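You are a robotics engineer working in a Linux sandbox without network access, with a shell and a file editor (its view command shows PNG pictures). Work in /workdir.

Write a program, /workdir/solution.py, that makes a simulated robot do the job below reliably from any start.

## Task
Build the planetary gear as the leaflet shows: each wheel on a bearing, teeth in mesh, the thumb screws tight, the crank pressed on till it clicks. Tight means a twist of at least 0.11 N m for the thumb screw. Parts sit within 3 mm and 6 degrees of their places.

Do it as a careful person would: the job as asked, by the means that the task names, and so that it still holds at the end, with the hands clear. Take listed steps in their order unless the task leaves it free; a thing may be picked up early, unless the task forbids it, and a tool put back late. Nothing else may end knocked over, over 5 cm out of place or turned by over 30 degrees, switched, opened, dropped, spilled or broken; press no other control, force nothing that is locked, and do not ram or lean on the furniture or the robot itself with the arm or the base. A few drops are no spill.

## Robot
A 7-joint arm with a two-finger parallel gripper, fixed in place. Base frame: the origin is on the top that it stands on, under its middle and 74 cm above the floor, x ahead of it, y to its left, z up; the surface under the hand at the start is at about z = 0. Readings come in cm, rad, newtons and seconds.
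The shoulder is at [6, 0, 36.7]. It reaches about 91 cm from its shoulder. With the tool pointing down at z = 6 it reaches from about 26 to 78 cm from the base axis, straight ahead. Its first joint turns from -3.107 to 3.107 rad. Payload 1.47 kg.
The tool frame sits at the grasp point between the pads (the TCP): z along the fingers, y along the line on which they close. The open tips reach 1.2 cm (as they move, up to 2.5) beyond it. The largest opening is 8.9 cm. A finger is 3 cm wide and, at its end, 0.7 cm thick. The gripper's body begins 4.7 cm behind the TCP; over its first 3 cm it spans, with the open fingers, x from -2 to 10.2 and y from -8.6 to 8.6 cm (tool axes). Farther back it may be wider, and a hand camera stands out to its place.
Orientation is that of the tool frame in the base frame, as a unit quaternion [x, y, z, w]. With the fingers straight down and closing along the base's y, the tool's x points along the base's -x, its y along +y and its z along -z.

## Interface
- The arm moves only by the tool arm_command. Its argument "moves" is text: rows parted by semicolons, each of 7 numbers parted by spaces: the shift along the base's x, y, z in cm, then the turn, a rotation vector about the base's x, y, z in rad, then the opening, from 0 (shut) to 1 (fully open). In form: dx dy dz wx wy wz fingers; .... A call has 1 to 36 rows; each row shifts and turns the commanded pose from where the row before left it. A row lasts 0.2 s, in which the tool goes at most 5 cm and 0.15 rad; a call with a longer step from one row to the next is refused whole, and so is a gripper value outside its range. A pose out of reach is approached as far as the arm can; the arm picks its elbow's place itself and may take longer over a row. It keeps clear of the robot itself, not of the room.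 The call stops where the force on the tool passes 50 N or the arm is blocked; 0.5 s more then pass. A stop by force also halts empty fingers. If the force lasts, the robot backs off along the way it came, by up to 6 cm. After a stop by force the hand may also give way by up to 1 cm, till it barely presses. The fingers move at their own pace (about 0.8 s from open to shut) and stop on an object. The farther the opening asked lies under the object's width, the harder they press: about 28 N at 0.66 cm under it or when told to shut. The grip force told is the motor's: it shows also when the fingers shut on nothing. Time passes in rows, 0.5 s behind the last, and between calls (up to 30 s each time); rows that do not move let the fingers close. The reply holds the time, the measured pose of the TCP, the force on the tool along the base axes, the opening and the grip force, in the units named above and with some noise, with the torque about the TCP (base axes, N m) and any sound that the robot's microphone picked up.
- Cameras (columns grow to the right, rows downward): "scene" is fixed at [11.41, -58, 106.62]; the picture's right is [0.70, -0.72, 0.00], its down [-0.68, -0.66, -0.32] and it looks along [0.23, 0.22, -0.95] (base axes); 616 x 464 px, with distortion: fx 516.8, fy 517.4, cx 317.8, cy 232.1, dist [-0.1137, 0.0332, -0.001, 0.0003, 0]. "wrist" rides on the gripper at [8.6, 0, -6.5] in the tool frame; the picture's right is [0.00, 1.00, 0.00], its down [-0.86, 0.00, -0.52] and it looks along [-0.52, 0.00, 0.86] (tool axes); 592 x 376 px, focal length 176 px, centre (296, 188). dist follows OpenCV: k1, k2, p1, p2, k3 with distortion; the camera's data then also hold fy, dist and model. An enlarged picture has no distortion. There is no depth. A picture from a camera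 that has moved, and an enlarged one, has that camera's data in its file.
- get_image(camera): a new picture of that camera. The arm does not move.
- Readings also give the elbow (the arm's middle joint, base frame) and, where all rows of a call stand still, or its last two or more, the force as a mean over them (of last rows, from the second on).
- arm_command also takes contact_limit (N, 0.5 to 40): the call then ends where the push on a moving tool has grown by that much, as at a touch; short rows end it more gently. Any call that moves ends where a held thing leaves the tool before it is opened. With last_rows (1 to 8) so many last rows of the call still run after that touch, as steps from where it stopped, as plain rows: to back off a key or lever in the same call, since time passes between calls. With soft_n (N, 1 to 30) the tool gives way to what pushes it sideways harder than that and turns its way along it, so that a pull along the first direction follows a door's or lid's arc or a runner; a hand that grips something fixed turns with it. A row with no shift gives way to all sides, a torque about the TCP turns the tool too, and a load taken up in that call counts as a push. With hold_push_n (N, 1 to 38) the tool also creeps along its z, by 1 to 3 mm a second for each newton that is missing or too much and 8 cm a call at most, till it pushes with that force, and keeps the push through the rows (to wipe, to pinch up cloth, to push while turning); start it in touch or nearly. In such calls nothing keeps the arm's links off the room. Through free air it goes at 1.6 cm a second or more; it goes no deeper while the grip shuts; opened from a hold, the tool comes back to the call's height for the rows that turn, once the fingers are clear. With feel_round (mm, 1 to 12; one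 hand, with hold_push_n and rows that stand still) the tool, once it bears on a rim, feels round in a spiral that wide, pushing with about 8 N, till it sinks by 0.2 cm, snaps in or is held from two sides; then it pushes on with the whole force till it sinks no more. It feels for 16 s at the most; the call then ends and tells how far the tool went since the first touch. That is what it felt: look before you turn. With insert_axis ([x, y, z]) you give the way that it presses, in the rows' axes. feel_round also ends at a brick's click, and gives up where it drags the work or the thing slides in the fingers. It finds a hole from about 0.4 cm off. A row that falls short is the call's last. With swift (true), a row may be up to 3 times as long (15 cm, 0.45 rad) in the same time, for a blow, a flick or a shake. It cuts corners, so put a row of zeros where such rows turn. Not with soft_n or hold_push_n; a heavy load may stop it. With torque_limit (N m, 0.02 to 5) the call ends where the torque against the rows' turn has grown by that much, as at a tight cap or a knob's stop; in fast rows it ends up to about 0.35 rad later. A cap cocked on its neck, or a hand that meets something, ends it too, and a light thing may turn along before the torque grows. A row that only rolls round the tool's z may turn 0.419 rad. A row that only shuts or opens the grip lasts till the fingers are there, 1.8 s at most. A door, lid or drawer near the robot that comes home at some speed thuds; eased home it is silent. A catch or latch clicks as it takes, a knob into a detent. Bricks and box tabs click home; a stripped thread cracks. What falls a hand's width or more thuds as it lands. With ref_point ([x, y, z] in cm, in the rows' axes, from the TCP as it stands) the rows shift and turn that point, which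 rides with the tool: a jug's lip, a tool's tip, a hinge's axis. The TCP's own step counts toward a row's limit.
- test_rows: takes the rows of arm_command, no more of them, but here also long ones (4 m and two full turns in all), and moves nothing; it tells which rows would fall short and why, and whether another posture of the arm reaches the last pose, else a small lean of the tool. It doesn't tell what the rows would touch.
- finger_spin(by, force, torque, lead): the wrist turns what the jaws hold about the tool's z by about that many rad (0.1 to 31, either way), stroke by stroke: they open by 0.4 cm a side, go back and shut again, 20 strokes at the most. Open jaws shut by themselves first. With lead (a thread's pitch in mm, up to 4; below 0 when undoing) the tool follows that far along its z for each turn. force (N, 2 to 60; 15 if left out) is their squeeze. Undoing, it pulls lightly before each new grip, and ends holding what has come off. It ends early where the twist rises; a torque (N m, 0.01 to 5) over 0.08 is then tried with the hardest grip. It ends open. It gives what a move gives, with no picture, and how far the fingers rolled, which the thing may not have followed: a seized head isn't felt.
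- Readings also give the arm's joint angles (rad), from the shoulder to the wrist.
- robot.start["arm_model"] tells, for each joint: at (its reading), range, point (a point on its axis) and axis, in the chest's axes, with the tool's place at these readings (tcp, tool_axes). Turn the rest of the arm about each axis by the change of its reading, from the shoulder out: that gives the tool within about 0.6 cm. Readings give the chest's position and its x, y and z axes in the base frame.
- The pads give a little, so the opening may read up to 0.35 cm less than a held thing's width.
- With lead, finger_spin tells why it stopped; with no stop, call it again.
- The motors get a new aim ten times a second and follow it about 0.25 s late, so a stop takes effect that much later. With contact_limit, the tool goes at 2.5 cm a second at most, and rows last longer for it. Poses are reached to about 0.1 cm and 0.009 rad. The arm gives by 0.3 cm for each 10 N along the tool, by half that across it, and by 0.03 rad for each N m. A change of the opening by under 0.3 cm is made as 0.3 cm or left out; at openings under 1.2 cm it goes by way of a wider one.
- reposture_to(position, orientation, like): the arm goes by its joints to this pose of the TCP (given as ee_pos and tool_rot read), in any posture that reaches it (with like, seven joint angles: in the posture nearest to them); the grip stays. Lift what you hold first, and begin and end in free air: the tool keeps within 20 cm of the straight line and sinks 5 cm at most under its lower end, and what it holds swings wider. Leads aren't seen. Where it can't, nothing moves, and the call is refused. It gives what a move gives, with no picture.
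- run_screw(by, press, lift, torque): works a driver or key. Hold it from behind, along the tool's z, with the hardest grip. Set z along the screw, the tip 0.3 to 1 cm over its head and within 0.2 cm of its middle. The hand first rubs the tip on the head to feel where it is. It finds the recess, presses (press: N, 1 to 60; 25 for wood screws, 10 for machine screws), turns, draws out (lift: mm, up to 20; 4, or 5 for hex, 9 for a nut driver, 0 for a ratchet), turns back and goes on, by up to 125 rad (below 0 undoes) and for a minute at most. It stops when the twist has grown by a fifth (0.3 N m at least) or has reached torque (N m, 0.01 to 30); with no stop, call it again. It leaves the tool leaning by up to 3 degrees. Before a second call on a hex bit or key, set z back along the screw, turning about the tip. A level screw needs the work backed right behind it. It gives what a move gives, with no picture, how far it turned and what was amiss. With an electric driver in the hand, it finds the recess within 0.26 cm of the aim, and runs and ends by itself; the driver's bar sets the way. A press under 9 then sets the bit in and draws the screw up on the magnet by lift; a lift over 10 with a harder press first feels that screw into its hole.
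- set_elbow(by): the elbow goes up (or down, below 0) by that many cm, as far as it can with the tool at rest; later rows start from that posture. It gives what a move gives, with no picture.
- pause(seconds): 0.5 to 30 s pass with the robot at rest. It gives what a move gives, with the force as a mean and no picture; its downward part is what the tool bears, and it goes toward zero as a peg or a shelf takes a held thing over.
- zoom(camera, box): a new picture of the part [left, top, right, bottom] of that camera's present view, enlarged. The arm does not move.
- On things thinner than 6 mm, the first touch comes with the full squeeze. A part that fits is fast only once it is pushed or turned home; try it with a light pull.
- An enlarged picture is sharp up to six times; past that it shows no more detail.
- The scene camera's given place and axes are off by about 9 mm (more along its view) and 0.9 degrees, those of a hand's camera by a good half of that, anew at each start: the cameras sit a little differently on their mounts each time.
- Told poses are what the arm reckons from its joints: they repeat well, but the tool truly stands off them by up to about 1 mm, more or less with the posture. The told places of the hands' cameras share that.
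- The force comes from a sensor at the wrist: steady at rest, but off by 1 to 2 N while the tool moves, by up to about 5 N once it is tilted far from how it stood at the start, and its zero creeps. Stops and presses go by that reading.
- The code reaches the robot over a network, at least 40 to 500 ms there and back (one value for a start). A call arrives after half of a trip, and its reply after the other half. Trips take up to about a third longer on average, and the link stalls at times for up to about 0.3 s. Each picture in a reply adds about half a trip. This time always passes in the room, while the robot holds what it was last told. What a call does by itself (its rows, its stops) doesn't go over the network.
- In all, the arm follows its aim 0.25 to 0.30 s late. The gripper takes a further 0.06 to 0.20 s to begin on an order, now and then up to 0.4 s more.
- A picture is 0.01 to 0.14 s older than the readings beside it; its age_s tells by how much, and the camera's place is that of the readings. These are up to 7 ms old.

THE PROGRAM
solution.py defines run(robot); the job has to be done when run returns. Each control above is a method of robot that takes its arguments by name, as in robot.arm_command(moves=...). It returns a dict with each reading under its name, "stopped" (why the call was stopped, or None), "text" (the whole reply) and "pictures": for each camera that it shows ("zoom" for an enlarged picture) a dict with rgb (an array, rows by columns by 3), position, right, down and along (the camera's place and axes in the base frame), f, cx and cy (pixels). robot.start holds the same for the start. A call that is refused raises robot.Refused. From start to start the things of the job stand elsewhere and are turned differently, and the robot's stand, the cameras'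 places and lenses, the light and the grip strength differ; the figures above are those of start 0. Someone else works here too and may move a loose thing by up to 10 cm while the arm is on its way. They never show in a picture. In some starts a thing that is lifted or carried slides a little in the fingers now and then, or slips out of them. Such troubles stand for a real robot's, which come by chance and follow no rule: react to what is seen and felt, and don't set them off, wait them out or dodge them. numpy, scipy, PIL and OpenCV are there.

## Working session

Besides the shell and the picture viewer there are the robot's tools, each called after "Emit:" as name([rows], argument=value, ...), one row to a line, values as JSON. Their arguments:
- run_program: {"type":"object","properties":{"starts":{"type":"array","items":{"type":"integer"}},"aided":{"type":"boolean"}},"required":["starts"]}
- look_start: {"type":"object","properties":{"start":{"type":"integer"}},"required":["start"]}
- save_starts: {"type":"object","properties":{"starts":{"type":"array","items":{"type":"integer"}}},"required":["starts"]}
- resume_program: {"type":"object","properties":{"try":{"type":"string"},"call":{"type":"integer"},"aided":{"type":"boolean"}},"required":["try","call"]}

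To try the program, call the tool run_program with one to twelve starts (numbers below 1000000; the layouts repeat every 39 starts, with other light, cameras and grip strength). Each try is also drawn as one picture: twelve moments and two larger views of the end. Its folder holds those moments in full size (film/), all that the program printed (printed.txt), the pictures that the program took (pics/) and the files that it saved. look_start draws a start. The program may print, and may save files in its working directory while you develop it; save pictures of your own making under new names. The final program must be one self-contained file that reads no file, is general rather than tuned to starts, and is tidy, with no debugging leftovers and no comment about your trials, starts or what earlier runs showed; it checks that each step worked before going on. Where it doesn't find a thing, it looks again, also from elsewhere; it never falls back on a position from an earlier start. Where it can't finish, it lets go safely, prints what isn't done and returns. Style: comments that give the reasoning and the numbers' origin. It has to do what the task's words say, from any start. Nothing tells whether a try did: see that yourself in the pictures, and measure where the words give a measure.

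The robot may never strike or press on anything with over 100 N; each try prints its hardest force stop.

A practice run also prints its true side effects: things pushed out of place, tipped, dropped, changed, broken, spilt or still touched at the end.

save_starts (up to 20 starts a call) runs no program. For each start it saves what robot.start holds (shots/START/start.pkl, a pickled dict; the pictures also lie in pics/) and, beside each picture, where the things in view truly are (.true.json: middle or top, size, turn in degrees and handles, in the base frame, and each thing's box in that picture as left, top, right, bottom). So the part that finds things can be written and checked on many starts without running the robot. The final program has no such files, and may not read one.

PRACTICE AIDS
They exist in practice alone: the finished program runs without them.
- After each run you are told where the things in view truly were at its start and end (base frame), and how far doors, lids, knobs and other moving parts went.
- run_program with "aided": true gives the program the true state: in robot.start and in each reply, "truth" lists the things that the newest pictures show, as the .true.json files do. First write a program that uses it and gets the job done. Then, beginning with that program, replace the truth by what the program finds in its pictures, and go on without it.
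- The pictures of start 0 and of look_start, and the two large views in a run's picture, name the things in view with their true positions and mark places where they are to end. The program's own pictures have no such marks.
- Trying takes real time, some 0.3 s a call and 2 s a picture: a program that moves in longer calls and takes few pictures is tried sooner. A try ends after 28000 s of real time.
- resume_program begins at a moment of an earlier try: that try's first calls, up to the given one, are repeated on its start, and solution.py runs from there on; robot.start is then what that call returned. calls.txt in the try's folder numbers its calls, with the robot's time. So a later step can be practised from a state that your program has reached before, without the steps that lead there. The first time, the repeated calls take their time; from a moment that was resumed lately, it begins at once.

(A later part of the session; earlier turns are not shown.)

```bash
cd /workdir; cat src/40_view.py src/45_findkit.py src/46_survey.py
```

```text
# ---------------------------------------------------------------- pictures

class View:
    """A picture with its camera. Pixel coordinates count from the picture's corner."""

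    def __init__(self, picture, mount=np.zeros(6), gains=np.ones(3)):
        self.picture, self.gains = picture, gains
        self.told = shift(picture["position"])
        self.told[:3, :3] = np.stack([picture[k] for k in ("right", "down", "along")], 1)
        self.size = np.array(picture["rgb"].shape[1::-1], float)
        self.focal = np.array([picture["f"], picture.get("fy", picture["f"])])
        self.centre = np.array([picture["cx"], picture["cy"]])
        self.correct(mount)

    def correct(self, mount):
        self.camera = self.told @ twist(mount)
        self.eye = self.camera[:3, 3]

    def project(self, points):
        p = (np.asarray(points, float) - self.eye) @ self.camera[:3, :3]
        xy = p[..., :2] / np.maximum(p[..., 2:], 1e-3)
        if "dist" in self.picture:
            k1, k2 = self.picture["dist"][:2]
            r2 = np.minimum((xy ** 2).sum(-1, keepdims=True), 1.0)
            xy = xy * (1 + k1 * r2 + k2 * r2 ** 2)
        return self.centre + self.focal * xy

    def ray(self, pixel):
        return unit(self.camera[:3, :3] @ np.r_[(pixel - self.centre) / self.focal, 1])

    def holds(self, pixels, margin=2):
        return ((pixels > margin) & (pixels < self.size - margin)).all(-1)

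    def scale(self, point):
        """Pixels to the cm at a point."""
        return self.focal[0] / ((point - self.eye) @ self.camera[:3, 2])

    def rgb(self):
        balanced = (self.picture["rgb"] * self.gains).astype(np.float32)
        return cv2.GaussianBlur(balanced, (0, 0), 0.6)

    def light(self):
        return log_light(self.rgb)

    def pale(self):
        """Like light, with all strong colours dark."""
        return log_light(self.rgb.min(-1, keepdims=True))

    def from_above(self, image, frame, box, z, cell):
        """The image laid on the plane z of a frame (rows along y), and where it is known."""
        pixels = self.project(apply(frame, plane_grid(box, z, cell)))
        return sample(image, pixels), self.holds(pixels)


def plane_grid(box, z, cell):
    x, y = np.meshgrid(np.arange(box[0], box[1], cell), np.arange(box[2], box[3], cell))
    return np.stack([x, y, np.full(x.shape, z)], -1)


def sample(image, pixels):
    at = np.clip(pixels - 0.5, -1e4, 1e4).astype(np.float32)
    return cv2.remap(image, at[..., 0], at[..., 1], cv2.INTER_LINEAR, borderMode=cv2.BORDER_REPLICATE)


def log_light(rgb):
    """Brightness on a scale on which contrasts do not depend on the exposure."""
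    return np.log(rgb.mean(-1) + 12).astype(np.float32)


def colourfulness(rgb, kind):
    """Saturation where the hue is that of the part, falling to zero for other hues."""
    r, g, b = np.moveaxis(rgb, -1, 0)
    u, v = r - (g + b) / 2, (g - b) * 0.866
    hue, spread = HUES[kind]
    off = abs(wrap(np.arctan2(v, u) - rad(hue))) / rad(spread)
    return (np.hypot(u, v) / (rgb.max(-1) + 10) * np.clip(3 - 2 * off, 0, 1)).astype(np.float32)


def find_edges(image, pixels, normals, reach, sign):
    """Along each normal, the place and height of the strongest step within `reach` pixels.

    sign is 1 where the image rises along the normal, -1 where it falls, 0 for either."""
    along = np.arange(-reach - 1.5, reach + 1.6, 0.5)
    profile = sample(image, pixels[:, None] + along[None, :, None] * normals[:, None])
    steps, along = profile[:, 4:] - profile[:, :-4], along[2:-2]
    sign = np.broadcast_to(sign, len(pixels))[:, None]
    steps = np.where(sign == 0, abs(steps), steps * sign)
    best = np.argmax(steps[:, 1:-1] * np.exp(-0.5 * (along[1:-1] / reach) ** 2), 1) + 1
    before, peak, after = (steps[np.arange(len(best)), best + k] for k in (-1, 0, 1))
    between = np.clip(0.5 * (before - after) / np.minimum(before - 2 * peak + after, -1e-6), -1, 1)
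    return pixels + (along[best] + 0.5 * between)[:, None] * normals, peak


def rim(view, T, radius, z, sign, centre=(0, 0), count=48):
    """A circle in the frame T: its points, their outward normals in the picture, and the sign."""
    points = polar(radius, angles(count), z) + (*centre[:2], 0)
    pixels = view.project(apply(T, points))
    tangents = np.roll(pixels, -1, 0) - np.roll(pixels, 1, 0)
    normals = tangents[:, ::-1] * [1, -1] / norm(tangents, axis=1, keepdims=True)
    normals *= np.sign((normals * (pixels - pixels.mean(0))).sum())
    return points, normals, np.full(count, sign)


def joined(curves):
    return [np.concatenate(column) for column in zip(*curves)]


def silhouette(view, T, pieces, zoom=1.0):
    mask = np.zeros((view.size[::-1] * zoom).astype(int), np.uint8)
    for piece in pieces:
        hull = cv2.convexHull(((view.project(apply(T, piece)) * zoom - 0.5) * 16).astype(np.int32))
        cv2.fillConvexPoly(mask, hull, 1, shift=4)
    return mask


def outline(view, T, pieces, sign, whole=None, spacing=4):
    """Like rim, for the outline of a union of convex pieces, which may be part of a whole."""
    points, normals = [], []
    for piece in pieces:
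        pixels = view.project(apply(T, piece))
        order = cv2.convexHull(pixels.astype(np.float32), returnPoints=False).ravel()
        a, b = order, np.roll(order, -1)
        sides = pixels[b] - pixels[a]
        lengths = np.maximum(norm(sides, axis=1), 1e-6)
        ends = np.cumsum(lengths)
        at = np.arange(spacing / 2, min(ends[-1], 4000), spacing)
        side = np.searchsorted(ends, at)
        share = (1 - (ends[side] - at) / lengths[side])[:, None]
        points.append(piece[a[side]] * (1 - share) + piece[b[side]] * share)
        normals.append((sides[:, ::-1] * [1, -1] / lengths[:, None])[side])
    points, normals = np.vstack(points), np.vstack(normals)
    beyond = view.project(apply(T, points)) + 2.5 * normals
    bare = sample(silhouette(view, T, whole or pieces), beyond[None])[0] == 0
    return points[bare], normals[bare], np.full(bare.sum(), sign)


def fit_edges(cues, place, x, spread, reaches):
    """Moves a model till its curves lie on the edges in the pictures.

    place(x) gives the model's pose. A cue is a view, an image of it, curves(view, pose) and the
    least step in that image that counts as an edge. x is held to its first value with the
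    standard deviations `spread`. Returns x and the share of the curves' points that ended
    on an edge; `reaches` are the distances in pixels within which each round looks for one."""
    x0, misses = np.array(x, float), np.ones(1)
    for reach in reaches:
        T, found, total = place(x), [], 0
        for view, image, curves, least_step in cues:
            points, normals, signs = curves(view, T)
            pixels = view.project(apply(T, points))
            seen = view.holds(pixels)
            if not seen.any():
                continue
            edges, steps = find_edges(image, pixels[seen], normals[seen], reach, signs[seen])
            clear = steps > least_step
            found.append((view, points[seen][clear], edges[clear], normals[seen][clear]))
            total += seen.sum()
        if sum(len(f[1]) for f in found) < 12:
            return x, 0.0

        def distances(x):
            T = place(x)
            return np.concatenate([((v.project(apply(T, p)) - e) * n).sum(1) for v, p, e, n in found])

        def residuals(x):
            # Cauchy weights; neighbouring points err alike, so the prior counts threefold.
            d, soft = distances(x), max(0.7, reach / 3)
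            return np.r_[np.sign(d) * soft * np.sqrt(np.log1p((d / soft) ** 2)), 3 * (x - x0) / spread]

        x = least_squares(residuals, x, x_scale=spread, max_nfev=8).x
        misses = abs(distances(x))
    place(x)
    return x, (misses < 0.75 * reaches[-1]).sum() / total


# ---------------------------------------------------------------- finding the kit

def rough_kit_frames(view):
    """Likely poses of the kit, best first: a dark mat with a lighter plate and a white track."""
    cell, world, window = 0.5, (-110, 110, -110, 110), (-36, 36, -36, 36)
    layers = []
    for image, z, blur in ((view.light, MAT_TOP, 8), (view.pale, TRACK_TOP, 2)):
        light, known = view.from_above(image, np.eye(4), world, z, cell)
        layers.append(np.clip(light - cv2.GaussianBlur(light, (0, 0), blur), -0.15, 0.15) * known)
    radius = norm(plane_grid((-8, 8.1, -8, 8.1), 0, cell), axis=-1)
    track = (abs(radius - np.mean(TRACK_RADII)) < 0.35).astype(np.float32)
    beside = (abs(abs(radius - np.mean(TRACK_RADII)) - 0.9) < 0.3).astype(np.float32)
    round_score = cv2.filter2D(layers[1], -1, track / track.sum() - beside / beside.sum())
    round_score[abs(norm(plane_grid(world, 0, cell), axis=-1) - 48) > 22] = -1   # out of the arm's reach
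    grid, frames = plane_grid(window, 0, cell), []
    for yaw in angles(120):
        at = apply(turn(-yaw * Z), grid)
        dark = inside(MAT, at) & ~inside(MAT, at, -2.0)
        bright = inside(MAT, at, 2.0) & ~inside(MAT, at)
        marks = inside(RACK, at) | inside(LABEL, at)
        kernel = bright / bright.sum() - dark / dark.sum() + 0.4 * marks / marks.sum()
        score = cv2.filter2D(layers[0], -1, kernel.astype(np.float32)) + round_score
        row, column = np.unravel_index(score.argmax(), score.shape)
        frames.append((score[row, column], world[0] + column * cell, world[2] + row * cell, yaw))
    best = []
    for score, x, y, yaw in sorted(frames, reverse=True):
        if all(np.hypot(x - b[1], y - b[2]) > 5 or abs(wrap(yaw - b[3])) > 0.3 for b in best):
            best.append((score, x, y, yaw))
    return [(score, shift(x, y, 0) @ turn(yaw * Z)) for score, x, y, yaw in best[:3]]


def track_curves(view, T):
    return joined([rim(view, T, radius, TRACK_TOP, sign, count=72)
                   for radius, sign in zip(TRACK_RADII, (1, -1))])


def pin_curves(view, T):
    return joined([rim(view, T, PIN_HOLE, PIN_TOP, 1, pin, 36) for pin in PINS])


def head_curves(view, T):
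    return rim(view, T, SCREW_RIM, SCREW_TOP, 0, count=96)


def grey_cues(views, *curve_sets):
    return [(view, view.light, curves, 0.03) for view in views for curves in curve_sets]


def level(frame, x):
    """The frame moved by x, y, z and a turn about the vertical."""
    return frame @ shift(x[:3]) @ turn(x[3] * Z)


def search_level(cues, frame, reach):
    """The shift and turn of the frame, as for level, that lays most of the curves on edges."""
    offsets, best = plane_grid((-reach, reach, -reach, reach), 0, 0.08).reshape(-1, 3), []
    for yaw in np.arange(-0.2, 0.21, 0.04):
        T, scores = frame @ turn(yaw * Z), np.zeros(len(offsets))
        for view, image, curves, least_step in cues:
            points, normals, signs = (column[::2] for column in curves(view, T))
            if len(points):
                pixels = view.project(apply(T, points) + (offsets @ frame[:3, :3].T)[:, None])
                steps = sample(image, pixels + 3 * normals) - sample(image, pixels - 3 * normals)
                scores += (np.clip(steps * signs / (4 * least_step), -1, 1) * view.holds(pixels)).sum(1)
        best.append((scores.max(), np.r_[offsets[scores.argmax()], yaw]))
    return max(best, key=first)[1]


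def fit_camera(views, kit):
    """The camera's seat, the kit's pose and the share of edges that agree with them."""
    spread = np.r_[0.5, 0.5, 0.8, 0.015, 0.015, 0.015, 1, 1, 0.1, 0.1]

    def place(x):
        for view in views:
            view.correct(x[:6])
        return level(kit, x[6:])

    def brightness_of_holes(yaw):
        holes = apply(place(x) @ turn(yaw * Z), (PINS[:, None] + polar(0.15, angles(8), PIN_TOP)))
        return sum(sample(view.light, view.project(holes)).mean() for view in views)

    x, _ = fit_edges(grey_cues(views, track_curves), place, np.zeros(10), spread, (24, 16, 10, 6, 3))
    kit = kit @ shift(x[6:9]) @ turn(min(np.arange(-0.2, 0.2, 0.01), key=brightness_of_holes) * Z)
    x[6:] = 0
    x, share = fit_edges(grey_cues(views, track_curves, pin_curves), place, x, spread, (4, 3, 2, 2))
    return x[:6], place(x), share


# ---------------------------------------------------------------- finding the loose parts

class Thing:
    """Something loose: a part whose pose has been measured, or as yet only a patch in the survey."""

    def __init__(self, kind, pose, solid=None, merit=1.0):
        self.kind, self.pose, self.merit = kind, pose, merit
        self.measured = solid is None
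        self.solid = SOLIDS[kind] if solid is None else solid

    @property
    def points(self):
        return apply(self.pose, np.vstack(self.solid))

    def distance(self, point):
        """How far a point lies outside the thing as seen from above; negative within it."""
        hull = cv2.convexHull(self.points[:, :2].astype(np.float32))
        return -cv2.pointPolygonTest(hull, (float(point[0]), float(point[1])), True)

    @property
    def middle(self):
        points = self.points
        return (points.min(0) + points.max(0)) / 2


# One enlarged picture of a tile resolves 0.7 mm, a third of the pitch of a screw's knurl.
TILES = [(x, x + 16, y, y + 22) for y, xs in ((-25, (-37, -21, -5, 11, 27)), (-3, (27, 11, -5, -21, -37)))
         for x in xs]
# The table beyond those, where a dropped part may roll to.
OUTER_TILES = [(x, x + 16, y, y + 22) for x in (-53, 43) for y in (-25, -3)]
# Area of a part seen from above in cm2, and the greatest height that it may reach.
PATCHES = {"planet": (9.5, 3.2), "spacer": (1.8, 3.1), "sun": (13, 7.6), "ring": (42, 3.2),
           "carrier": (22, 2.2), "crank": (10, 3.6)}


def disc(radius):
    return cv2.getStructuringElement(cv2.MORPH_ELLIPSE, (2 * int(radius) + 1,) * 2)


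def saturation(rgb):
    return 1 - (rgb.min(-1) + 10) / (rgb.max(-1) + 10)


class Survey:
    """Maps of the table, in the kit frame, of the parts' colours and of fine grey detail."""

    BOX, CELL, LEVEL = (-53, 59, -25, 19), 1 / 16, 1.6

    def __init__(self, kit):
        self.kit = kit
        self.grid = plane_grid(self.BOX, self.LEVEL, self.CELL)
        self.maps = {name: np.zeros(self.grid.shape[:2], np.float32)
                     for name in (*PATCHES, "stripes", "seal")}

    def furniture(self, view):
        """Where the picture shows the mat's own fittings and edges, or the robot's stand."""
        pieces = edges_of(MAT, 0, MAT_TOP) + [block(LABEL, MAT_TOP, MAT_TOP), block(RACK, MAT_TOP, 1.15),
                                              block((-50, 55, -35, TABLE_EDGE), 0, 0)]
        pieces += [cylinder(RACK_BOSS, MAT_TOP, RACK_TOP, at) for at in RACK_SOCKETS]
        pieces += [cylinder(0.3, MAT_TOP, 2.0, at) for at in SPACER_PEGS]
        mask = silhouette(view, self.kit, pieces)
        stand = box_points(*STAND, 3)
        stand = stand[(stand - view.eye) @ view.camera[:3, 2] > 3]
        return mask | silhouette(view, np.eye(4), [stand]) if len(stand) > 2 else mask

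    def add(self, tile, view, base, built):
        """Enters a tile, leaving out the base plate's edges and pins and the parts built on it."""
        box = np.array(tile) + [-2, 2, -2, 2]
        flat = functools.partial(view.from_above, frame=self.kit, box=box, z=self.LEVEL, cell=self.CELL)
        gear = silhouette(view, base, edges_of(PLATE, MAT_TOP, PLATE_TOP) + SOLIDS["base"][1:])
        parts = np.zeros_like(gear)
        for part in built:
            parts |= silhouette(view, base @ part.pose, part.solid)
        loose, free = (cv2.dilate(flat(mask)[0], disc(0.3 / self.CELL)) == 0
                       for mask in (parts, parts | gear | self.furniture(view) | (saturation(view.rgb) > 0.3)))
        light, known = flat(view.light)
        layers = {kind: flat(colourfulness(view.rgb, kind))[0] for kind in PATCHES}
        layers["stripes"] = knurl(light, 1 / self.CELL, (known & free).astype(np.float32))
        layers["seal"] = seal(light, 1 / self.CELL)
        margin = int(2 / self.CELL)
        column, row = ((np.array(tile[::2]) - self.BOX[::2]) / self.CELL).astype(int)
        for name, layer in layers.items():
            layer = (layer * (known & loose))[margin:-margin, margin:-margin]
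            self.maps[name][row:row + layer.shape[0], column:column + layer.shape[1]] = layer

    def patch(self, kind, outline, height, merit):
        middle = outline.mean(0) * [1, 1, 0]
        if middle[0] > MAT[1] + 4.5 or middle[1] > MAT[3] + 3:
            # The sheets behind the mat and the row of spares beside it have like colours.
            merit, height = 0.2 * min(merit, 1), min(height, 3.0)
        elif kind == "crank":   # its black knob may stick out to either side
            outline = (outline[:, None] + polar(2.8, angles(8))).reshape(-1, 3)
        return Thing(kind, self.kit @ shift(middle), [prism(outline - middle, 0, height)], merit)

    def things(self):
        found = []
        for kind, (area, height) in PATCHES.items():
            mask = cv2.morphologyEx((self.maps[kind] > 0.33).astype(np.uint8), cv2.MORPH_CLOSE, disc(2))
            count, labels, stats, _ = cv2.connectedComponentsWithStats(mask)
            for label in range(1, count):
                share = stats[label, cv2.CC_STAT_AREA] * self.CELL ** 2 / area
                if (share > 0.3 or share * area > 3) and (kind != "spacer" or share < 2.7):
                    points = self.grid[labels == label].astype(np.float32)
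                    hull = points[cv2.convexHull(points[:, :2].copy(), returnPoints=False).ravel()]
                    found.append(self.patch(kind, hull, height, min(share, 1 / share)))
        taken = np.zeros(self.grid.shape[:2], bool)
        for kind, name, least in (("bearing", "seal", 0.57), ("screw", "stripes", 0.021)):
            score = self.maps[name]
            peaks = np.argwhere((score == cv2.dilate(score, np.ones((15, 15)))) & (score > least))
            for row, column in sorted(peaks, key=lambda at: -score[tuple(at)])[:12]:
                if not taken[row, column]:
                    at = self.grid[row, column]
                    taken |= norm(self.grid - at, axis=-1) < 1.8
                    found.append(self.patch(kind, at + polar(1.25, angles(12)), 2.8, score[row, column] / least))
        return found


def knurl(light, scale, free=1.0):
    """How densely light and dark lines lie side by side; a lone edge gives little."""
    lines = cv2.GaussianBlur(light, (0, 0), 0.03 * scale) - cv2.GaussianBlur(light, (0, 0), 0.1 * scale)
    return cv2.GaussianBlur(np.minimum(abs(lines), 0.06) * free, (0, 0), 0.45 * scale)


def seal(light, scale):
    """Likeness to the face of a bearing: a dark seal between two steel rings."""
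    radius = norm(plane_grid((-1.1, 1.11, -1.1, 1.11), 0, 1 / scale), axis=-1)
    dark = (radius > SEAL[0]) & (radius < SEAL[1])
    steel = (radius > 0.4) & (radius < 1.08) & ~dark
    area = (dark | steel).astype(np.float32)
    pattern = (steel / steel.sum() - dark / dark.sum()).astype(np.float32)
    mean, square = (cv2.filter2D(image, -1, area / area.sum()) for image in (light, light ** 2))
    return cv2.filter2D(light, -1, pattern) / (2 * np.sqrt(np.maximum(square - mean ** 2, 0)) + 0.05)
```

```bash
cd /workdir; cat src/47_measure.py src/50_map.py src/55_grasps.py
```

```text
# ---------------------------------------------------------------- measuring a part's pose

LYING = turn(PI / 2 * Y)
# How a part can rest: turns of its frame, and how many headings of each differ.
TILTS = [turn(polar(0.27, a)) for a in angles(6)]
RESTS = {
    "planet": [T @ turn(a * Z) for T in [np.eye(4)] + TILTS for a in angles(3, PI / 6)]
              + [turn(a * Z) @ LYING @ turn(PI / 12 * Z) for a in angles(8, PI)],
    "sun": [T @ turn(a * Z) for T in [np.eye(4)] + TILTS for a in angles(3, PI / 6)]
           + [turn(a * Z) @ turn(1.8 * Y) @ turn(PI / 12 * Z) for a in angles(16)],
    "ring": [np.eye(4)],
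    "carrier": [turn(a * Z) for a in angles(12, 2 * PI / 3)],
    "spacer": [np.eye(4)] + [turn(a * Z) @ LYING for a in angles(12, PI)],
    "screw": [np.eye(4), DOWN] + [turn(a * Z) @ turn(lean * Y) for a in angles(30) for lean in (PI / 2, 1.12)],
    "crank": [turn(a * Z) @ turn(roll * X) for a in angles(30) for roll in (0, PI / 2)],
}


def floors_near(kit, point, margin):
    """The heights of what a thing within `margin` of the point may lie on: table, mat or plate."""
    at = apply(inv(kit), point)
    floors = {0.0: not inside(MAT, at, -margin), MAT_TOP: inside(MAT, at, margin), PLATE_TOP: inside(PLATE, at, margin + 1)}
    return kit[2, 3] + np.array([height for height, there in floors.items() if there])


def blob(view, image, point, reach):
    """The mask of the largest patch of the image within `reach` of a point, or None."""
    scale = view.scale(point)
    mask = cv2.morphologyEx((image > 0.33).astype(np.uint8), cv2.MORPH_CLOSE, disc(0.08 * scale))
    mask = cv2.morphologyEx(mask, cv2.MORPH_OPEN, disc(0.09 * scale))
    _, labels = cv2.connectedComponents(mask)
    near = cv2.circle(np.zeros_like(mask), tuple(int(v) for v in view.project(point)), int(reach * scale), 1, -1)
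    counts = np.bincount(labels[(near & mask) > 0], minlength=1)
    if counts.max() < 0.3 * scale ** 2:
        return None
    mask = (labels == counts.argmax()).astype(np.uint8)
    return cv2.drawContours(mask, cv2.findContours(mask, cv2.RETR_EXTERNAL, cv2.CHAIN_APPROX_SIMPLE)[0], -1, 1, -1)


def centroid(mask):
    moments = cv2.moments(mask, binaryImage=True)
    return np.array([moments["m10"], moments["m01"]]) / max(moments["m00"], 1) + 0.5


def meeting_point(views, pixels, near):
    """Where the rays through the pixels meet; `near` settles what they leave open."""
    across = [np.eye(3) - np.outer(ray, ray) for ray in map(View.ray, views, pixels)]
    return np.linalg.solve(sum(across) + 1e-3 * np.eye(3),
                           sum(A @ view.eye for A, view in zip(across, views)) + 1e-3 * near)


def overlap(views, masks, T, pieces):
    drawn = [silhouette(view, T, pieces, mask.shape[1] / view.size[0]) for view, mask in zip(views, masks)]
    return np.mean([(a & b).sum() / max((a | b).sum(), 1) for a, b in zip(drawn, masks)])


def seal_curves(view, T):
    return joined([rim(view, T, radius, 0.7, sign) for radius, sign in zip(SEAL, (-1, 1))])


def part_cues(kind, view):
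    if kind == "bearing":
        return [(view, view.light, seal_curves, 0.05)]
    if kind == "screw":   # polished steel may be lighter or darker than what is behind it
        return [(view, view.light, lambda v, T: outline(v, T, SHAPES[kind], 0), 0.05)]
    whole = SOLIDS[kind] if kind == "crank" else None
    cues = [(view, colourfulness(view.rgb, kind), lambda v, T: outline(v, T, SHAPES[kind], -1, whole), 0.1)]
    if kind == "crank":
        cues.append((view, view.light, lambda v, T: outline(v, T, KNOB, 1, whole), 0.05))
    return cues


def unhidden(cue, cover):
    """The cue without the points that a mask of nearer things covers."""
    view, image, curves, least_step = cue
    cover = cv2.dilate(cover, disc(5))

    def free_curves(view, T):
        found = curves(view, T)
        if not len(found[0]):
            return found
        free = sample(cover, view.project(apply(T, found[0]))[None])[0] == 0
        return [column[free] for column in found]

    return view, image, free_curves, least_step


def refine(cues, T, pivot, spread, reaches):
    """The pose near T that fits the cues, and the share of edges that agree with it.

    spread is how far T may be off along and about the axes of the frame `pivot`."""
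    def place(x):
        return pivot @ twist(x) @ inv(pivot) @ T

    coarse = max(1, cues[0][0].scale(T[:3, 3]) / 35)   # the models are no truer than 0.4 mm
    x, share = fit_edges(cues, place, np.zeros(6), np.array(spread, float), coarse * np.array(reaches))
    return place(x), share


def squared_up(kind, cues, T, share, floors):
    """A part that fits about as well standing or lying level does so, on what is under it."""
    axis, middle = T[:3, 2], Thing(kind, T).middle
    standing = abs(axis[2]) > 0.7
    off = swing(axis, Z * np.sign(axis[2]) if standing else unit(axis * [1, 1, 0]))
    span = np.ptp(np.vstack(SHAPES[kind]), axis=0).max()
    if norm(off) > 0.4 / span or (kind == "crank" and not standing):
        return T
    flat = about(middle, off) @ T
    above = min(Thing(kind, flat).points[:, 2].min() - floors, key=abs)
    if abs(above) < 0.45:   # the arm's own reckoning may be off by a millimetre
        flat = shift(0, 0, np.clip(above, -0.08, 0.08) - above) @ flat
    flat, flat_share = refine(cues, flat, shift(middle), (0.3, 0.3, 0.003, 1e-4, 1e-4, 0.1), (6, 4, 3, 2))
    return flat if flat_share > share - 0.2 else T


def ring_phase(views, T):
    """The ring's pose with a tooth along x: their ridges are light, the gaps between them dark."""
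    around = angles(720)
    ridges = apply(T, polar(np.array([[5.45], [5.6]]), around[None] + np.zeros((2, 1)), 1.5))
    total = 0
    for view in views:
        pixels = view.project(ridges)
        blue = sample(view.rgb[..., 2] - view.rgb[..., 0], pixels)
        seen = view.holds(pixels)
        total += ((blue - blue[seen].mean()) * seen * np.exp(36j * around)).sum()
    return T @ turn(np.angle(total) / 36 * Z)


def planet_way_up(views, T):
    """A planet's outline is the same from both faces; its underside has the wider hole."""
    def rim_contrast(S):
        total = 0
        for view in views:
            from_above = apply(inv(S), view.eye)[2] > 0.7
            points, normals, _ = rim(view, S, *((PLANET_BORE, 1.4) if from_above else (PLANET_POCKET, 0)), 0)
            total += find_edges(view.light, view.project(apply(S, points)), normals, 3, 0)[1].mean()
        return total

    return max(T, T @ about((0, 0, 0.7), PI * X), key=rim_contrast)


def bearing_poses(views, near):
    pixels = []
    for view in views:
        box, z = (near[0] - 3, near[0] + 3, near[1] - 3, near[1] + 3), 1.6
        score = seal(view.from_above(view.light, np.eye(4), box, z, 0.04)[0], 25)
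        pixels.append(view.project(plane_grid(box, z, 0.04).reshape(-1, 3)[score.argmax()]))
    return [(1.0, shift(meeting_point(views, pixels, near) - 0.7 * Z))]


def rough_poses(kind, views, near):
    """The few poses whose silhouettes cover the part's patches best, each with that share."""
    pieces, zoom = SHAPES[kind], 0.25
    reach = norm(np.ptp(np.vstack(pieces), axis=0)[:2]) / 2.5 + 0.5
    masks = [blob(view, colourfulness(view.rgb, kind), near, reach) for view in views]
    if any(mask is None for mask in masks):
        return []
    target = meeting_point(views, [centroid(mask) for mask in masks], near)
    masks = [cv2.resize(mask, None, fx=zoom, fy=zoom, interpolation=cv2.INTER_AREA) for mask in masks]

    def centred(R):
        T = shift(target - Thing(kind, R, pieces).middle) @ R
        drawn = [centroid(silhouette(view, T, pieces, zoom)) / zoom for view in views]
        T = shift(target - meeting_point(views, drawn, near)) @ T
        return overlap(views, masks, T, pieces), T

    poses = []
    for best in sorted(map(centred, RESTS[kind]), key=first, reverse=True)[:3]:
        for step in (0.1, 0.1, 0.05, 0.025):
            for way in np.vstack([np.eye(3), -np.eye(3)]):
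                best = max(best, centred(turn(step * way) @ best[1]), key=first)
        poses.append(best)
    if kind == "crank":   # its green part looks the same from both faces
        poses = [(covered, min((T, T @ about((0, 0, 0.635), PI * X)), key=lambda S: sum(
            view.light[silhouette(view, S, KNOB) > 0].sum() / max(silhouette(view, S, KNOB).sum(), 1)
            for view in views))) for covered, T in poses]
    return poses


class Knurl:
    """Finds a thumb screw by its lines, as its polished steel may be as grey as the mat: the knurl
    runs along the screw, and the thread makes the shank look busy."""

    HEAD = (0, 0, 2.0)

    def __init__(self, views, near, covers=None):
        self.views, self.fields = views, []
        for i, view in enumerate(views):
            dy, dx = np.gradient(view.light)
            blurred = cv2.GaussianBlur(np.dstack([dx * dx - dy * dy, 2 * dx * dy, dx * dx + dy * dy]),
                                       (0, 0), 0.035 * view.scale(near))
            grain = 3 * np.median(blurred[..., 2]) + 3e-5
            field = blurred / (blurred[..., 2:] + grain * np.array([1, 1, 6])) * (saturation(view.rgb) < 0.4)[..., None]
            self.fields.append((field * (1 if covers is None else 1 - covers[i][..., None])).astype(np.float32))

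    @staticmethod
    def pattern(view, T):
        """Pixels, with weights for the direction of the lines there and for their presence."""
        facing = heading(apply(inv(T), view.eye) - Knurl.HEAD)
        round_it = facing + np.arcsin(np.linspace(-0.93, 0.93, 14))
        side, head, shank = polar(1, facing + PI / 2), np.linspace(1.57, 2.45, 6), np.linspace(0.1, 1.1, 8)
        groups = [(polar(0.95, round_it, z), 1, 0) for z in head]
        groups += [(polar(0.95, round_it, z), -0.8, 0) for z in (1.33, 1.43, 2.59, 2.69)]
        groups += [(np.outer([-r, r], side) + z * Z, -0.8, 0) for r in (1.08, 1.2) for z in head]
        groups += [(np.outer([-0.15, 0, 0.15], side) + z * Z, 0, 1.5) for z in shank]
        groups += [(np.outer([-0.42, 0.42], side) + z * Z, 0, -1.2) for z in shank[:5]]
        groups += [(np.outer([-0.15, 0, 0.15], side) - 0.2 * Z, 0, -1.2)]
        points = apply(T, np.vstack([group[0] for group in groups]))
        lined, busy = np.vstack([np.tile(group[1:], (len(group[0]), 1)) for group in groups]).T
        pixels = view.project(points)
        way = (view.project(points + 0.1 * T[:3, 2]) - pixels) @ [1, 1j]
        doubled = -lined * (way / np.maximum(abs(way), 1e-6)) ** 2
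        return pixels, np.c_[doubled.real, doubled.imag, busy] / 120

    def scores(self, T, offsets=np.zeros((1, 3))):
        total, head = 0, apply(T, self.HEAD)
        for view, field in zip(self.views, self.fields):
            pixels, expected = self.pattern(view, T)
            moves = view.project(head + offsets) - view.project(head)
            total = total + (sample(field, pixels + moves[:, None]) * expected).sum((1, 2))
        return total / len(self.views)

    def refine(self, T, pivot, spread):
        """Like refine for edges; the grade is about 0.85 for a screw in full view."""
        spread = np.array(spread, float)
        free = spread > 1e-3

        def place(x):
            six = np.zeros(6)
            six[free] = x * spread[free]
            return pivot @ twist(six) @ inv(pivot) @ T

        x = np.zeros(free.sum())
        for size in (1.0, 0.4):
            x = minimize(lambda x: 0.004 * x @ x - self.scores(place(x))[0], x, method="Nelder-Mead",
                         options=dict(initial_simplex=x + size * np.vstack([np.eye(len(x)), 0 * x]) - 0.2 * size,
                                      xatol=0.03, fatol=5e-4)).x
        return place(x), self.scores(place(x))[0]

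    def search(self, near, kit):
        offsets = plane_grid((-1.5, 1.51, -1.5, 1.51), 0, 0.15).reshape(-1, 3)
        tries = []
        for rest in RESTS["screw"]:
            for floor in floors_near(kit, near, 2.0):
                T = shift(*(near - apply(rest, self.HEAD))[:2], floor - Thing("screw", rest).points[:, 2].min()) @ rest
                scores = self.scores(T, offsets)
                T = shift(offsets[scores.argmax()]) @ T
                if floor in floors_near(kit, apply(T, self.HEAD), 0.3):
                    tries.append((scores.max(), T))
        fits = [self.refine(T, shift(apply(T, self.HEAD)), (0.15, 0.15, 0.04, 0, 0, 0.15))
                for _, T in sorted(tries, key=first, reverse=True)[:4]]
        T, grade = max(fits, key=second, default=(shift(near), 0.0))
        # It may also lie aslant, across an edge.
        aslant, better = self.refine(T, shift(apply(T, self.HEAD)), (0.1, 0.1, 0.2, 0.15, 0.15, 0.05))
        return (aslant, better) if better > grade + 0.06 else (T, grade)


def measure(kind, views, near, kit):
    """The pose of the part of that kind near a point, and a grade up to 1 for how well it fits."""
    if kind == "screw":
        return Knurl(views, near).search(near, kit)
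    cues = [cue for view in views for cue in part_cues(kind, view)]
    fits = []
    for covered, T in bearing_poses(views, near) if kind == "bearing" else rough_poses(kind, views, near):
        T, share = refine(cues, T, shift(Thing(kind, T).middle), (0.3, 0.3, 0.4, 0.15, 0.15, 0.15), (9, 6, 4, 3, 2, 2))
        fits.append(((covered + share) / 2, share, T))
    if not fits:
        return None, 0.0
    grade, share, T = max(fits, key=first)
    T = squared_up(kind, cues, T, share, floors_near(kit, near, 2.0))
    if kind == "spacer" and T[2, 2] < -0.7:   # its ends are alike
        T = T @ about((0, 0, 1.105), PI * X)
    if kind in ("ring", "planet"):
        T = (ring_phase if kind == "ring" else planet_way_up)(views, T)
    return T, grade


# ---------------------------------------------------------------- what stands in the way

POST = cylinder(5, 0, 90, (-10, 15))
COLUMN = cylinder(7.5, 0, 45, (6, 0))
LEAFLET_SLOPE, LEAFLET_TOP = 1.25, 25.0        # they lean back by about 45 degrees


class Heights:
    """The top of whatever stands on each square millimetre of the table.

    The hand comes from above, so a pose that is clear of this map can be reached and left
    straight up."""

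    BOX, CELL = (-85, 60, -50, 60), 0.1
    AROUND = np.vstack([polar(1, angles(8)), np.zeros((1, 3))])

    def __init__(self, kit, leaflet_foot):
        """leaflet_foot(x) is the y in the kit frame at which the leaflets meet the table."""
        self.kit, self.to_kit = kit, inv(kit)
        self.costs = {}   # of tool poses already weighed against this map
        x, y = (np.arange(a, b, self.CELL) for a, b in (self.BOX[:2], self.BOX[2:]))
        ramp = (y[:, None] - leaflet_foot(x)[None, :]) * LEAFLET_SLOPE
        self.grid = np.clip(ramp, 0, LEAFLET_TOP).astype(np.float32)
        self.add(np.eye(4), [box_points(*STAND, 50), POST, COLUMN])
        self.add(kit, [block(MAT, 0, MAT_TOP), block(RACK, 0, 1.15)]
                 + [cylinder(RACK_BOSS, 0, RACK_TOP, at) for at in RACK_SOCKETS]
                 + [cylinder(0.35, 0, 2.1, at) for at in BEARING_PEGS + SPACER_PEGS])

    def cells(self, points):
        return (apply(self.to_kit, points)[..., :2] - self.BOX[::2]) / self.CELL

    def add(self, T, pieces):
        for piece in pieces:
            points = apply(T, piece)
            hull = cv2.convexHull(np.round(self.cells(points)).astype(np.int32))
            x0, y0 = np.maximum(hull.min((0, 1)), 0)
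            x1, y1 = hull.max((0, 1)) + 1
            window = self.grid[y0:max(y1, 0), x0:max(x1, 0)]
            if window.size:
                layer = np.zeros_like(window)
                cv2.fillConvexPoly(layer, hull - (x0, y0), float((points[:, 2] - self.kit[2, 3]).max()))
                np.maximum(window, layer, out=window)

    def clear(self, point, radius):
        cv2.circle(self.grid, tuple(int(round(v)) for v in self.cells(point)), int(radius / self.CELL), 0, -1)

    def copy(self):
        other = object.__new__(Heights)
        other.__dict__.update(self.__dict__, grid=self.grid.copy(), costs={})
        return other

    def gap(self, points, margin):
        """How far the points are above everything within `margin` sideways of them."""
        cells = np.round(self.cells(points[:, None] + margin * self.AROUND)).astype(int)
        x, y = (np.clip(cells[..., i], 0, self.grid.shape[1 - i] - 1) for i in (0, 1))
        return (points[:, 2] - self.kit[2, 3] - self.grid[y, x].max(1)).min()

    def room(self, T, openings):
        """The widest of a few sideways margins that the fingers have at T; 0 if they have none."""
        fingers, body = (apply(T, np.vstack(p)) for p in zip(*(hand_points(round(o, 1)) for o in openings)))
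        for margin in (1.0, 0.5, 0.25, 0.12):
            if self.gap(fingers, margin) > -0.02 and self.gap(body, 0.6 + margin) > 0.6 + margin:
                return margin
        return 0.0

    def lets_pass(self, T, points):
        return self.gap(apply(T, points), 1.2) > 1.2

    def free_spots(self, radius):
        """Places on the mat with nothing but bare mat within the radius, and how much more."""
        bare = cv2.distanceTransform((abs(self.grid - MAT_TOP) < 0.01).astype(np.uint8), cv2.DIST_L2, 5) * self.CELL
        spots = apply(self.kit, plane_grid(MAT, MAT_TOP, 2.0).reshape(-1, 3))
        x, y = np.round(self.cells(spots)).astype(int).T
        return spots[bare[y, x] > radius], bare[y, x][bare[y, x] > radius] - radius


# ---------------------------------------------------------------- grasps

# pose: of the tool, in the part's frame; up: the way in, likewise; fitting: the part can be put
# in its place with this grasp.
Grasp = collections.namedtuple("Grasp", "pose width up cost fitting")

# For a standing part: where the finger tips go, the heading of the closing axis, the width and
# a cost. Wheels are taken between two teeth, so that each pad bears on two and squares them;
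# the ring by its wall, with the inner pad on the teeth 15 degrees to either side.
STANDING = {
    "bearing": [((0, 0, 0.1), a, 2.2, 0) for a in angles(24)],
    "planet": [((0, 0, z), a + PI / 12, 4.06, 2 * z - 0.3) for a in angles(12) for z in (0.15, 0.55)],
    "sun": [((0, 0, 3.0), a, 2.0, 0) for a in angles(24)],
    "ring": [(polar(5.74, a, z), a + flip, 1.62, z - 0.45) for a in angles(18) + PI / 36
             for flip in (0, PI) for z in (0.45, 0.85)],
    "spacer": [((0, 0, z), a, 1.3, 2 * z - 1.9) for a in angles(24) for z in (0.95, 1.35)],
    "carrier": [(polar(r, a, 0.1), a + side, 2.0, 2 * (r - 3.3)) for a in angles(3)
                for side in (PI / 2, -PI / 2) for r in (3.3, 3.9)],
    "screw": [((0, 0, 1.7), a, 1.9, 0) for a in angles(24)],
    "crank": [((0, 0, 0.12), side, 2.55, 0) for side in (PI / 2, -PI / 2)],
}
# For a lying part: points on the axis of its round stretch, and its width there.
ON_ITS_SIDE = {
    "bearing": ([(0, 0, 0.35)], 2.2),
    "planet": ([(0, 0, 0.7), (0, 0, 1.4)], 4.06),
    "sun": ([(0, 0, 3.4), (0, 0, 4.4)], 2.0),
    "spacer": ([(0, 0, z) for z in (1.1, 1.5, 0.7, 1.85, 0.35)], 1.3),
    "screw": ([(0, 0, z) for z in (2.0, 2.35, 1.65)], 1.9),
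    "crank": ([(4.95, 0, z) for z in (3.0, 3.5)], 1.52),
}
# Where that will not do, it is moved first, taken by its ends: points between them, and the width.
BY_ITS_ENDS = {
    "bearing": ([(0, 0, 0.35)], 0.7),
    "planet": ([(0, 0, 0.7)], 1.4),
    "spacer": ([(0, 0, 1.1)], 2.21),
    "screw": ([(0, 0, 1.26)], 2.52),
    "crank": ([(x, 0, 0.635) for x in (2.4, 1.2, 0)], 1.27),
}


def pinch(low, up, closing, width, lean, slide=0.0):
    """The tool leaning about its closing axis, with the lowest of its pads at `low`."""
    along = apply(turn(lean * closing), -up)
    R = np.eye(4)
    R[:3, :3] = np.stack([np.cross(closing, along), closing, along], 1)
    corner = PAD_HALF - PAD_CORNER
    x = -np.sign(R[:3, 0] @ up) * corner * min(1, abs(lean) / 0.35) + slide
    rise = PAD_CORNER + (corner - abs(x)) * abs(np.sin(lean))
    return shift(low + rise * up) @ R @ shift(-x, 0, PAD_CORNER - tip_reach(width))


@functools.lru_cache(maxsize=None)
def faces_of(kind):
    return [ConvexHull(piece).equations for piece in SOLIDS[kind]]


def fouls(kind, grasp):
    """Whether the hand, a little open, would be in the part itself at the grasp or just above it."""
    points = apply(grasp.pose, np.vstack(hand_points(round(grasp.width + 0.6, 1))))
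    points = points[norm(points, axis=1) < 8]
    points = np.vstack([points, points + 0.7 * grasp.up])
    return any(((points @ faces[:, :3].T + faces[:, 3]).max(1, initial=-1) < 0).any() for faces in faces_of(kind))


def grasps_of(thing):
    """The ways to take a part as it lies, the plainest first."""
    up = thing.pose[2, :3]
    if abs(up[2]) > 0.7:
        return standing_grasps(thing.kind, np.sign(up[2]))
    return lying_grasps(thing.kind, round(heading(up), 3), abs(up[2]) < 0.2) if thing.kind in ON_ITS_SIDE else []


def usable(kind, grasps):
    return sorted((grasp for grasp in grasps if not fouls(kind, grasp)), key=lambda grasp: grasp.cost)


@functools.lru_cache(maxsize=None)
def standing_grasps(kind, way_up):
    up, top, found = way_up * Z, np.vstack(SHAPES[kind])[:, 2].max(), []
    for low, angle, width, cost in STANDING[kind]:
        low = np.array(low) if way_up > 0 else np.r_[low[:2], top - 0.12]
        for lean, slide in [(0, 0), (0, 0.8), (0, -0.8)] + [(s * a, 0) for a in (0.2, 0.35, 0.55, 0.8) for s in (1, -1)]:
            found.append(Grasp(pinch(low, up, polar(1, angle), width, lean, slide), width, up,
                               cost + 3 * abs(lean) + abs(slide), lean == 0 and way_up > 0 and kind != "screw"))
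    return usable(kind, found)


@functools.lru_cache(maxsize=None)
def lying_grasps(kind, roll_angle, lies_level):
    up, (points, width), found = polar(1, roll_angle), ON_ITS_SIDE[kind], []
    for (order, point), side, lean, spare in itertools.product(
            enumerate(points), (1, -1), rad([0, 15, -15, 30, -30, 45, -45, 52, -52, 60, -60]), (0.14, 0.35)):
        pose = pinch(np.array(point) - min(width / 2 - spare, 1.0) * up, up, side * np.cross(Z, up), width, lean)
        # A screw cannot stand, so it goes straight to its pin: taken aslant over its head, with the
        # camera seeing it from the side.
        fitting = kind == "screw" and pose[2, 2] < -0.7 and pose[:3, 0] @ up > 0 and point[2] > 1.9
        found.append(Grasp(pose, width, up, 0.2 * order + abs(abs(lean) - 0.85 * fitting) + 0.5 * fitting + 4 * spare, fitting))
    # At the end of the arm's reach, the hand has to lean round the part's axis too.
    for side, roll in itertools.product((1, -1), (0.25, -0.25)):
        aslant = polar(1, roll_angle + roll)
        found.append(Grasp(pinch(points[0] - 0.3 * aslant, aslant, side * np.cross(Z, aslant), width, 0),
                           width, aslant, 3.2, False))
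    ends, length = BY_ITS_ENDS.get(kind, ([], 0))
    for point, side, lean, depth in itertools.product(ends, (1, -1), (0, 0.3, -0.3, 0.55, -0.55), (0.45, 0.1)):
        if lies_level:
            found.append(Grasp(pinch(point - depth * up, up, side * Z, length, lean), length, up,
                               3.4 + abs(lean) - 2 * depth, False))
    return usable(kind, found)


def resting(kind, up, spot, yaw):
    """The pose of a part that lies on a spot with its own direction `up` upwards."""
    R = turn(yaw * Z) @ (DOWN if up[2] < -0.99 else turn(swing(up, Z)))
    points = Thing(kind, R).points
    middle = (points.min(0) + points.max(0)) / 2
    return shift(spot - np.r_[middle[:2], points[:, 2].min()]) @ R
```

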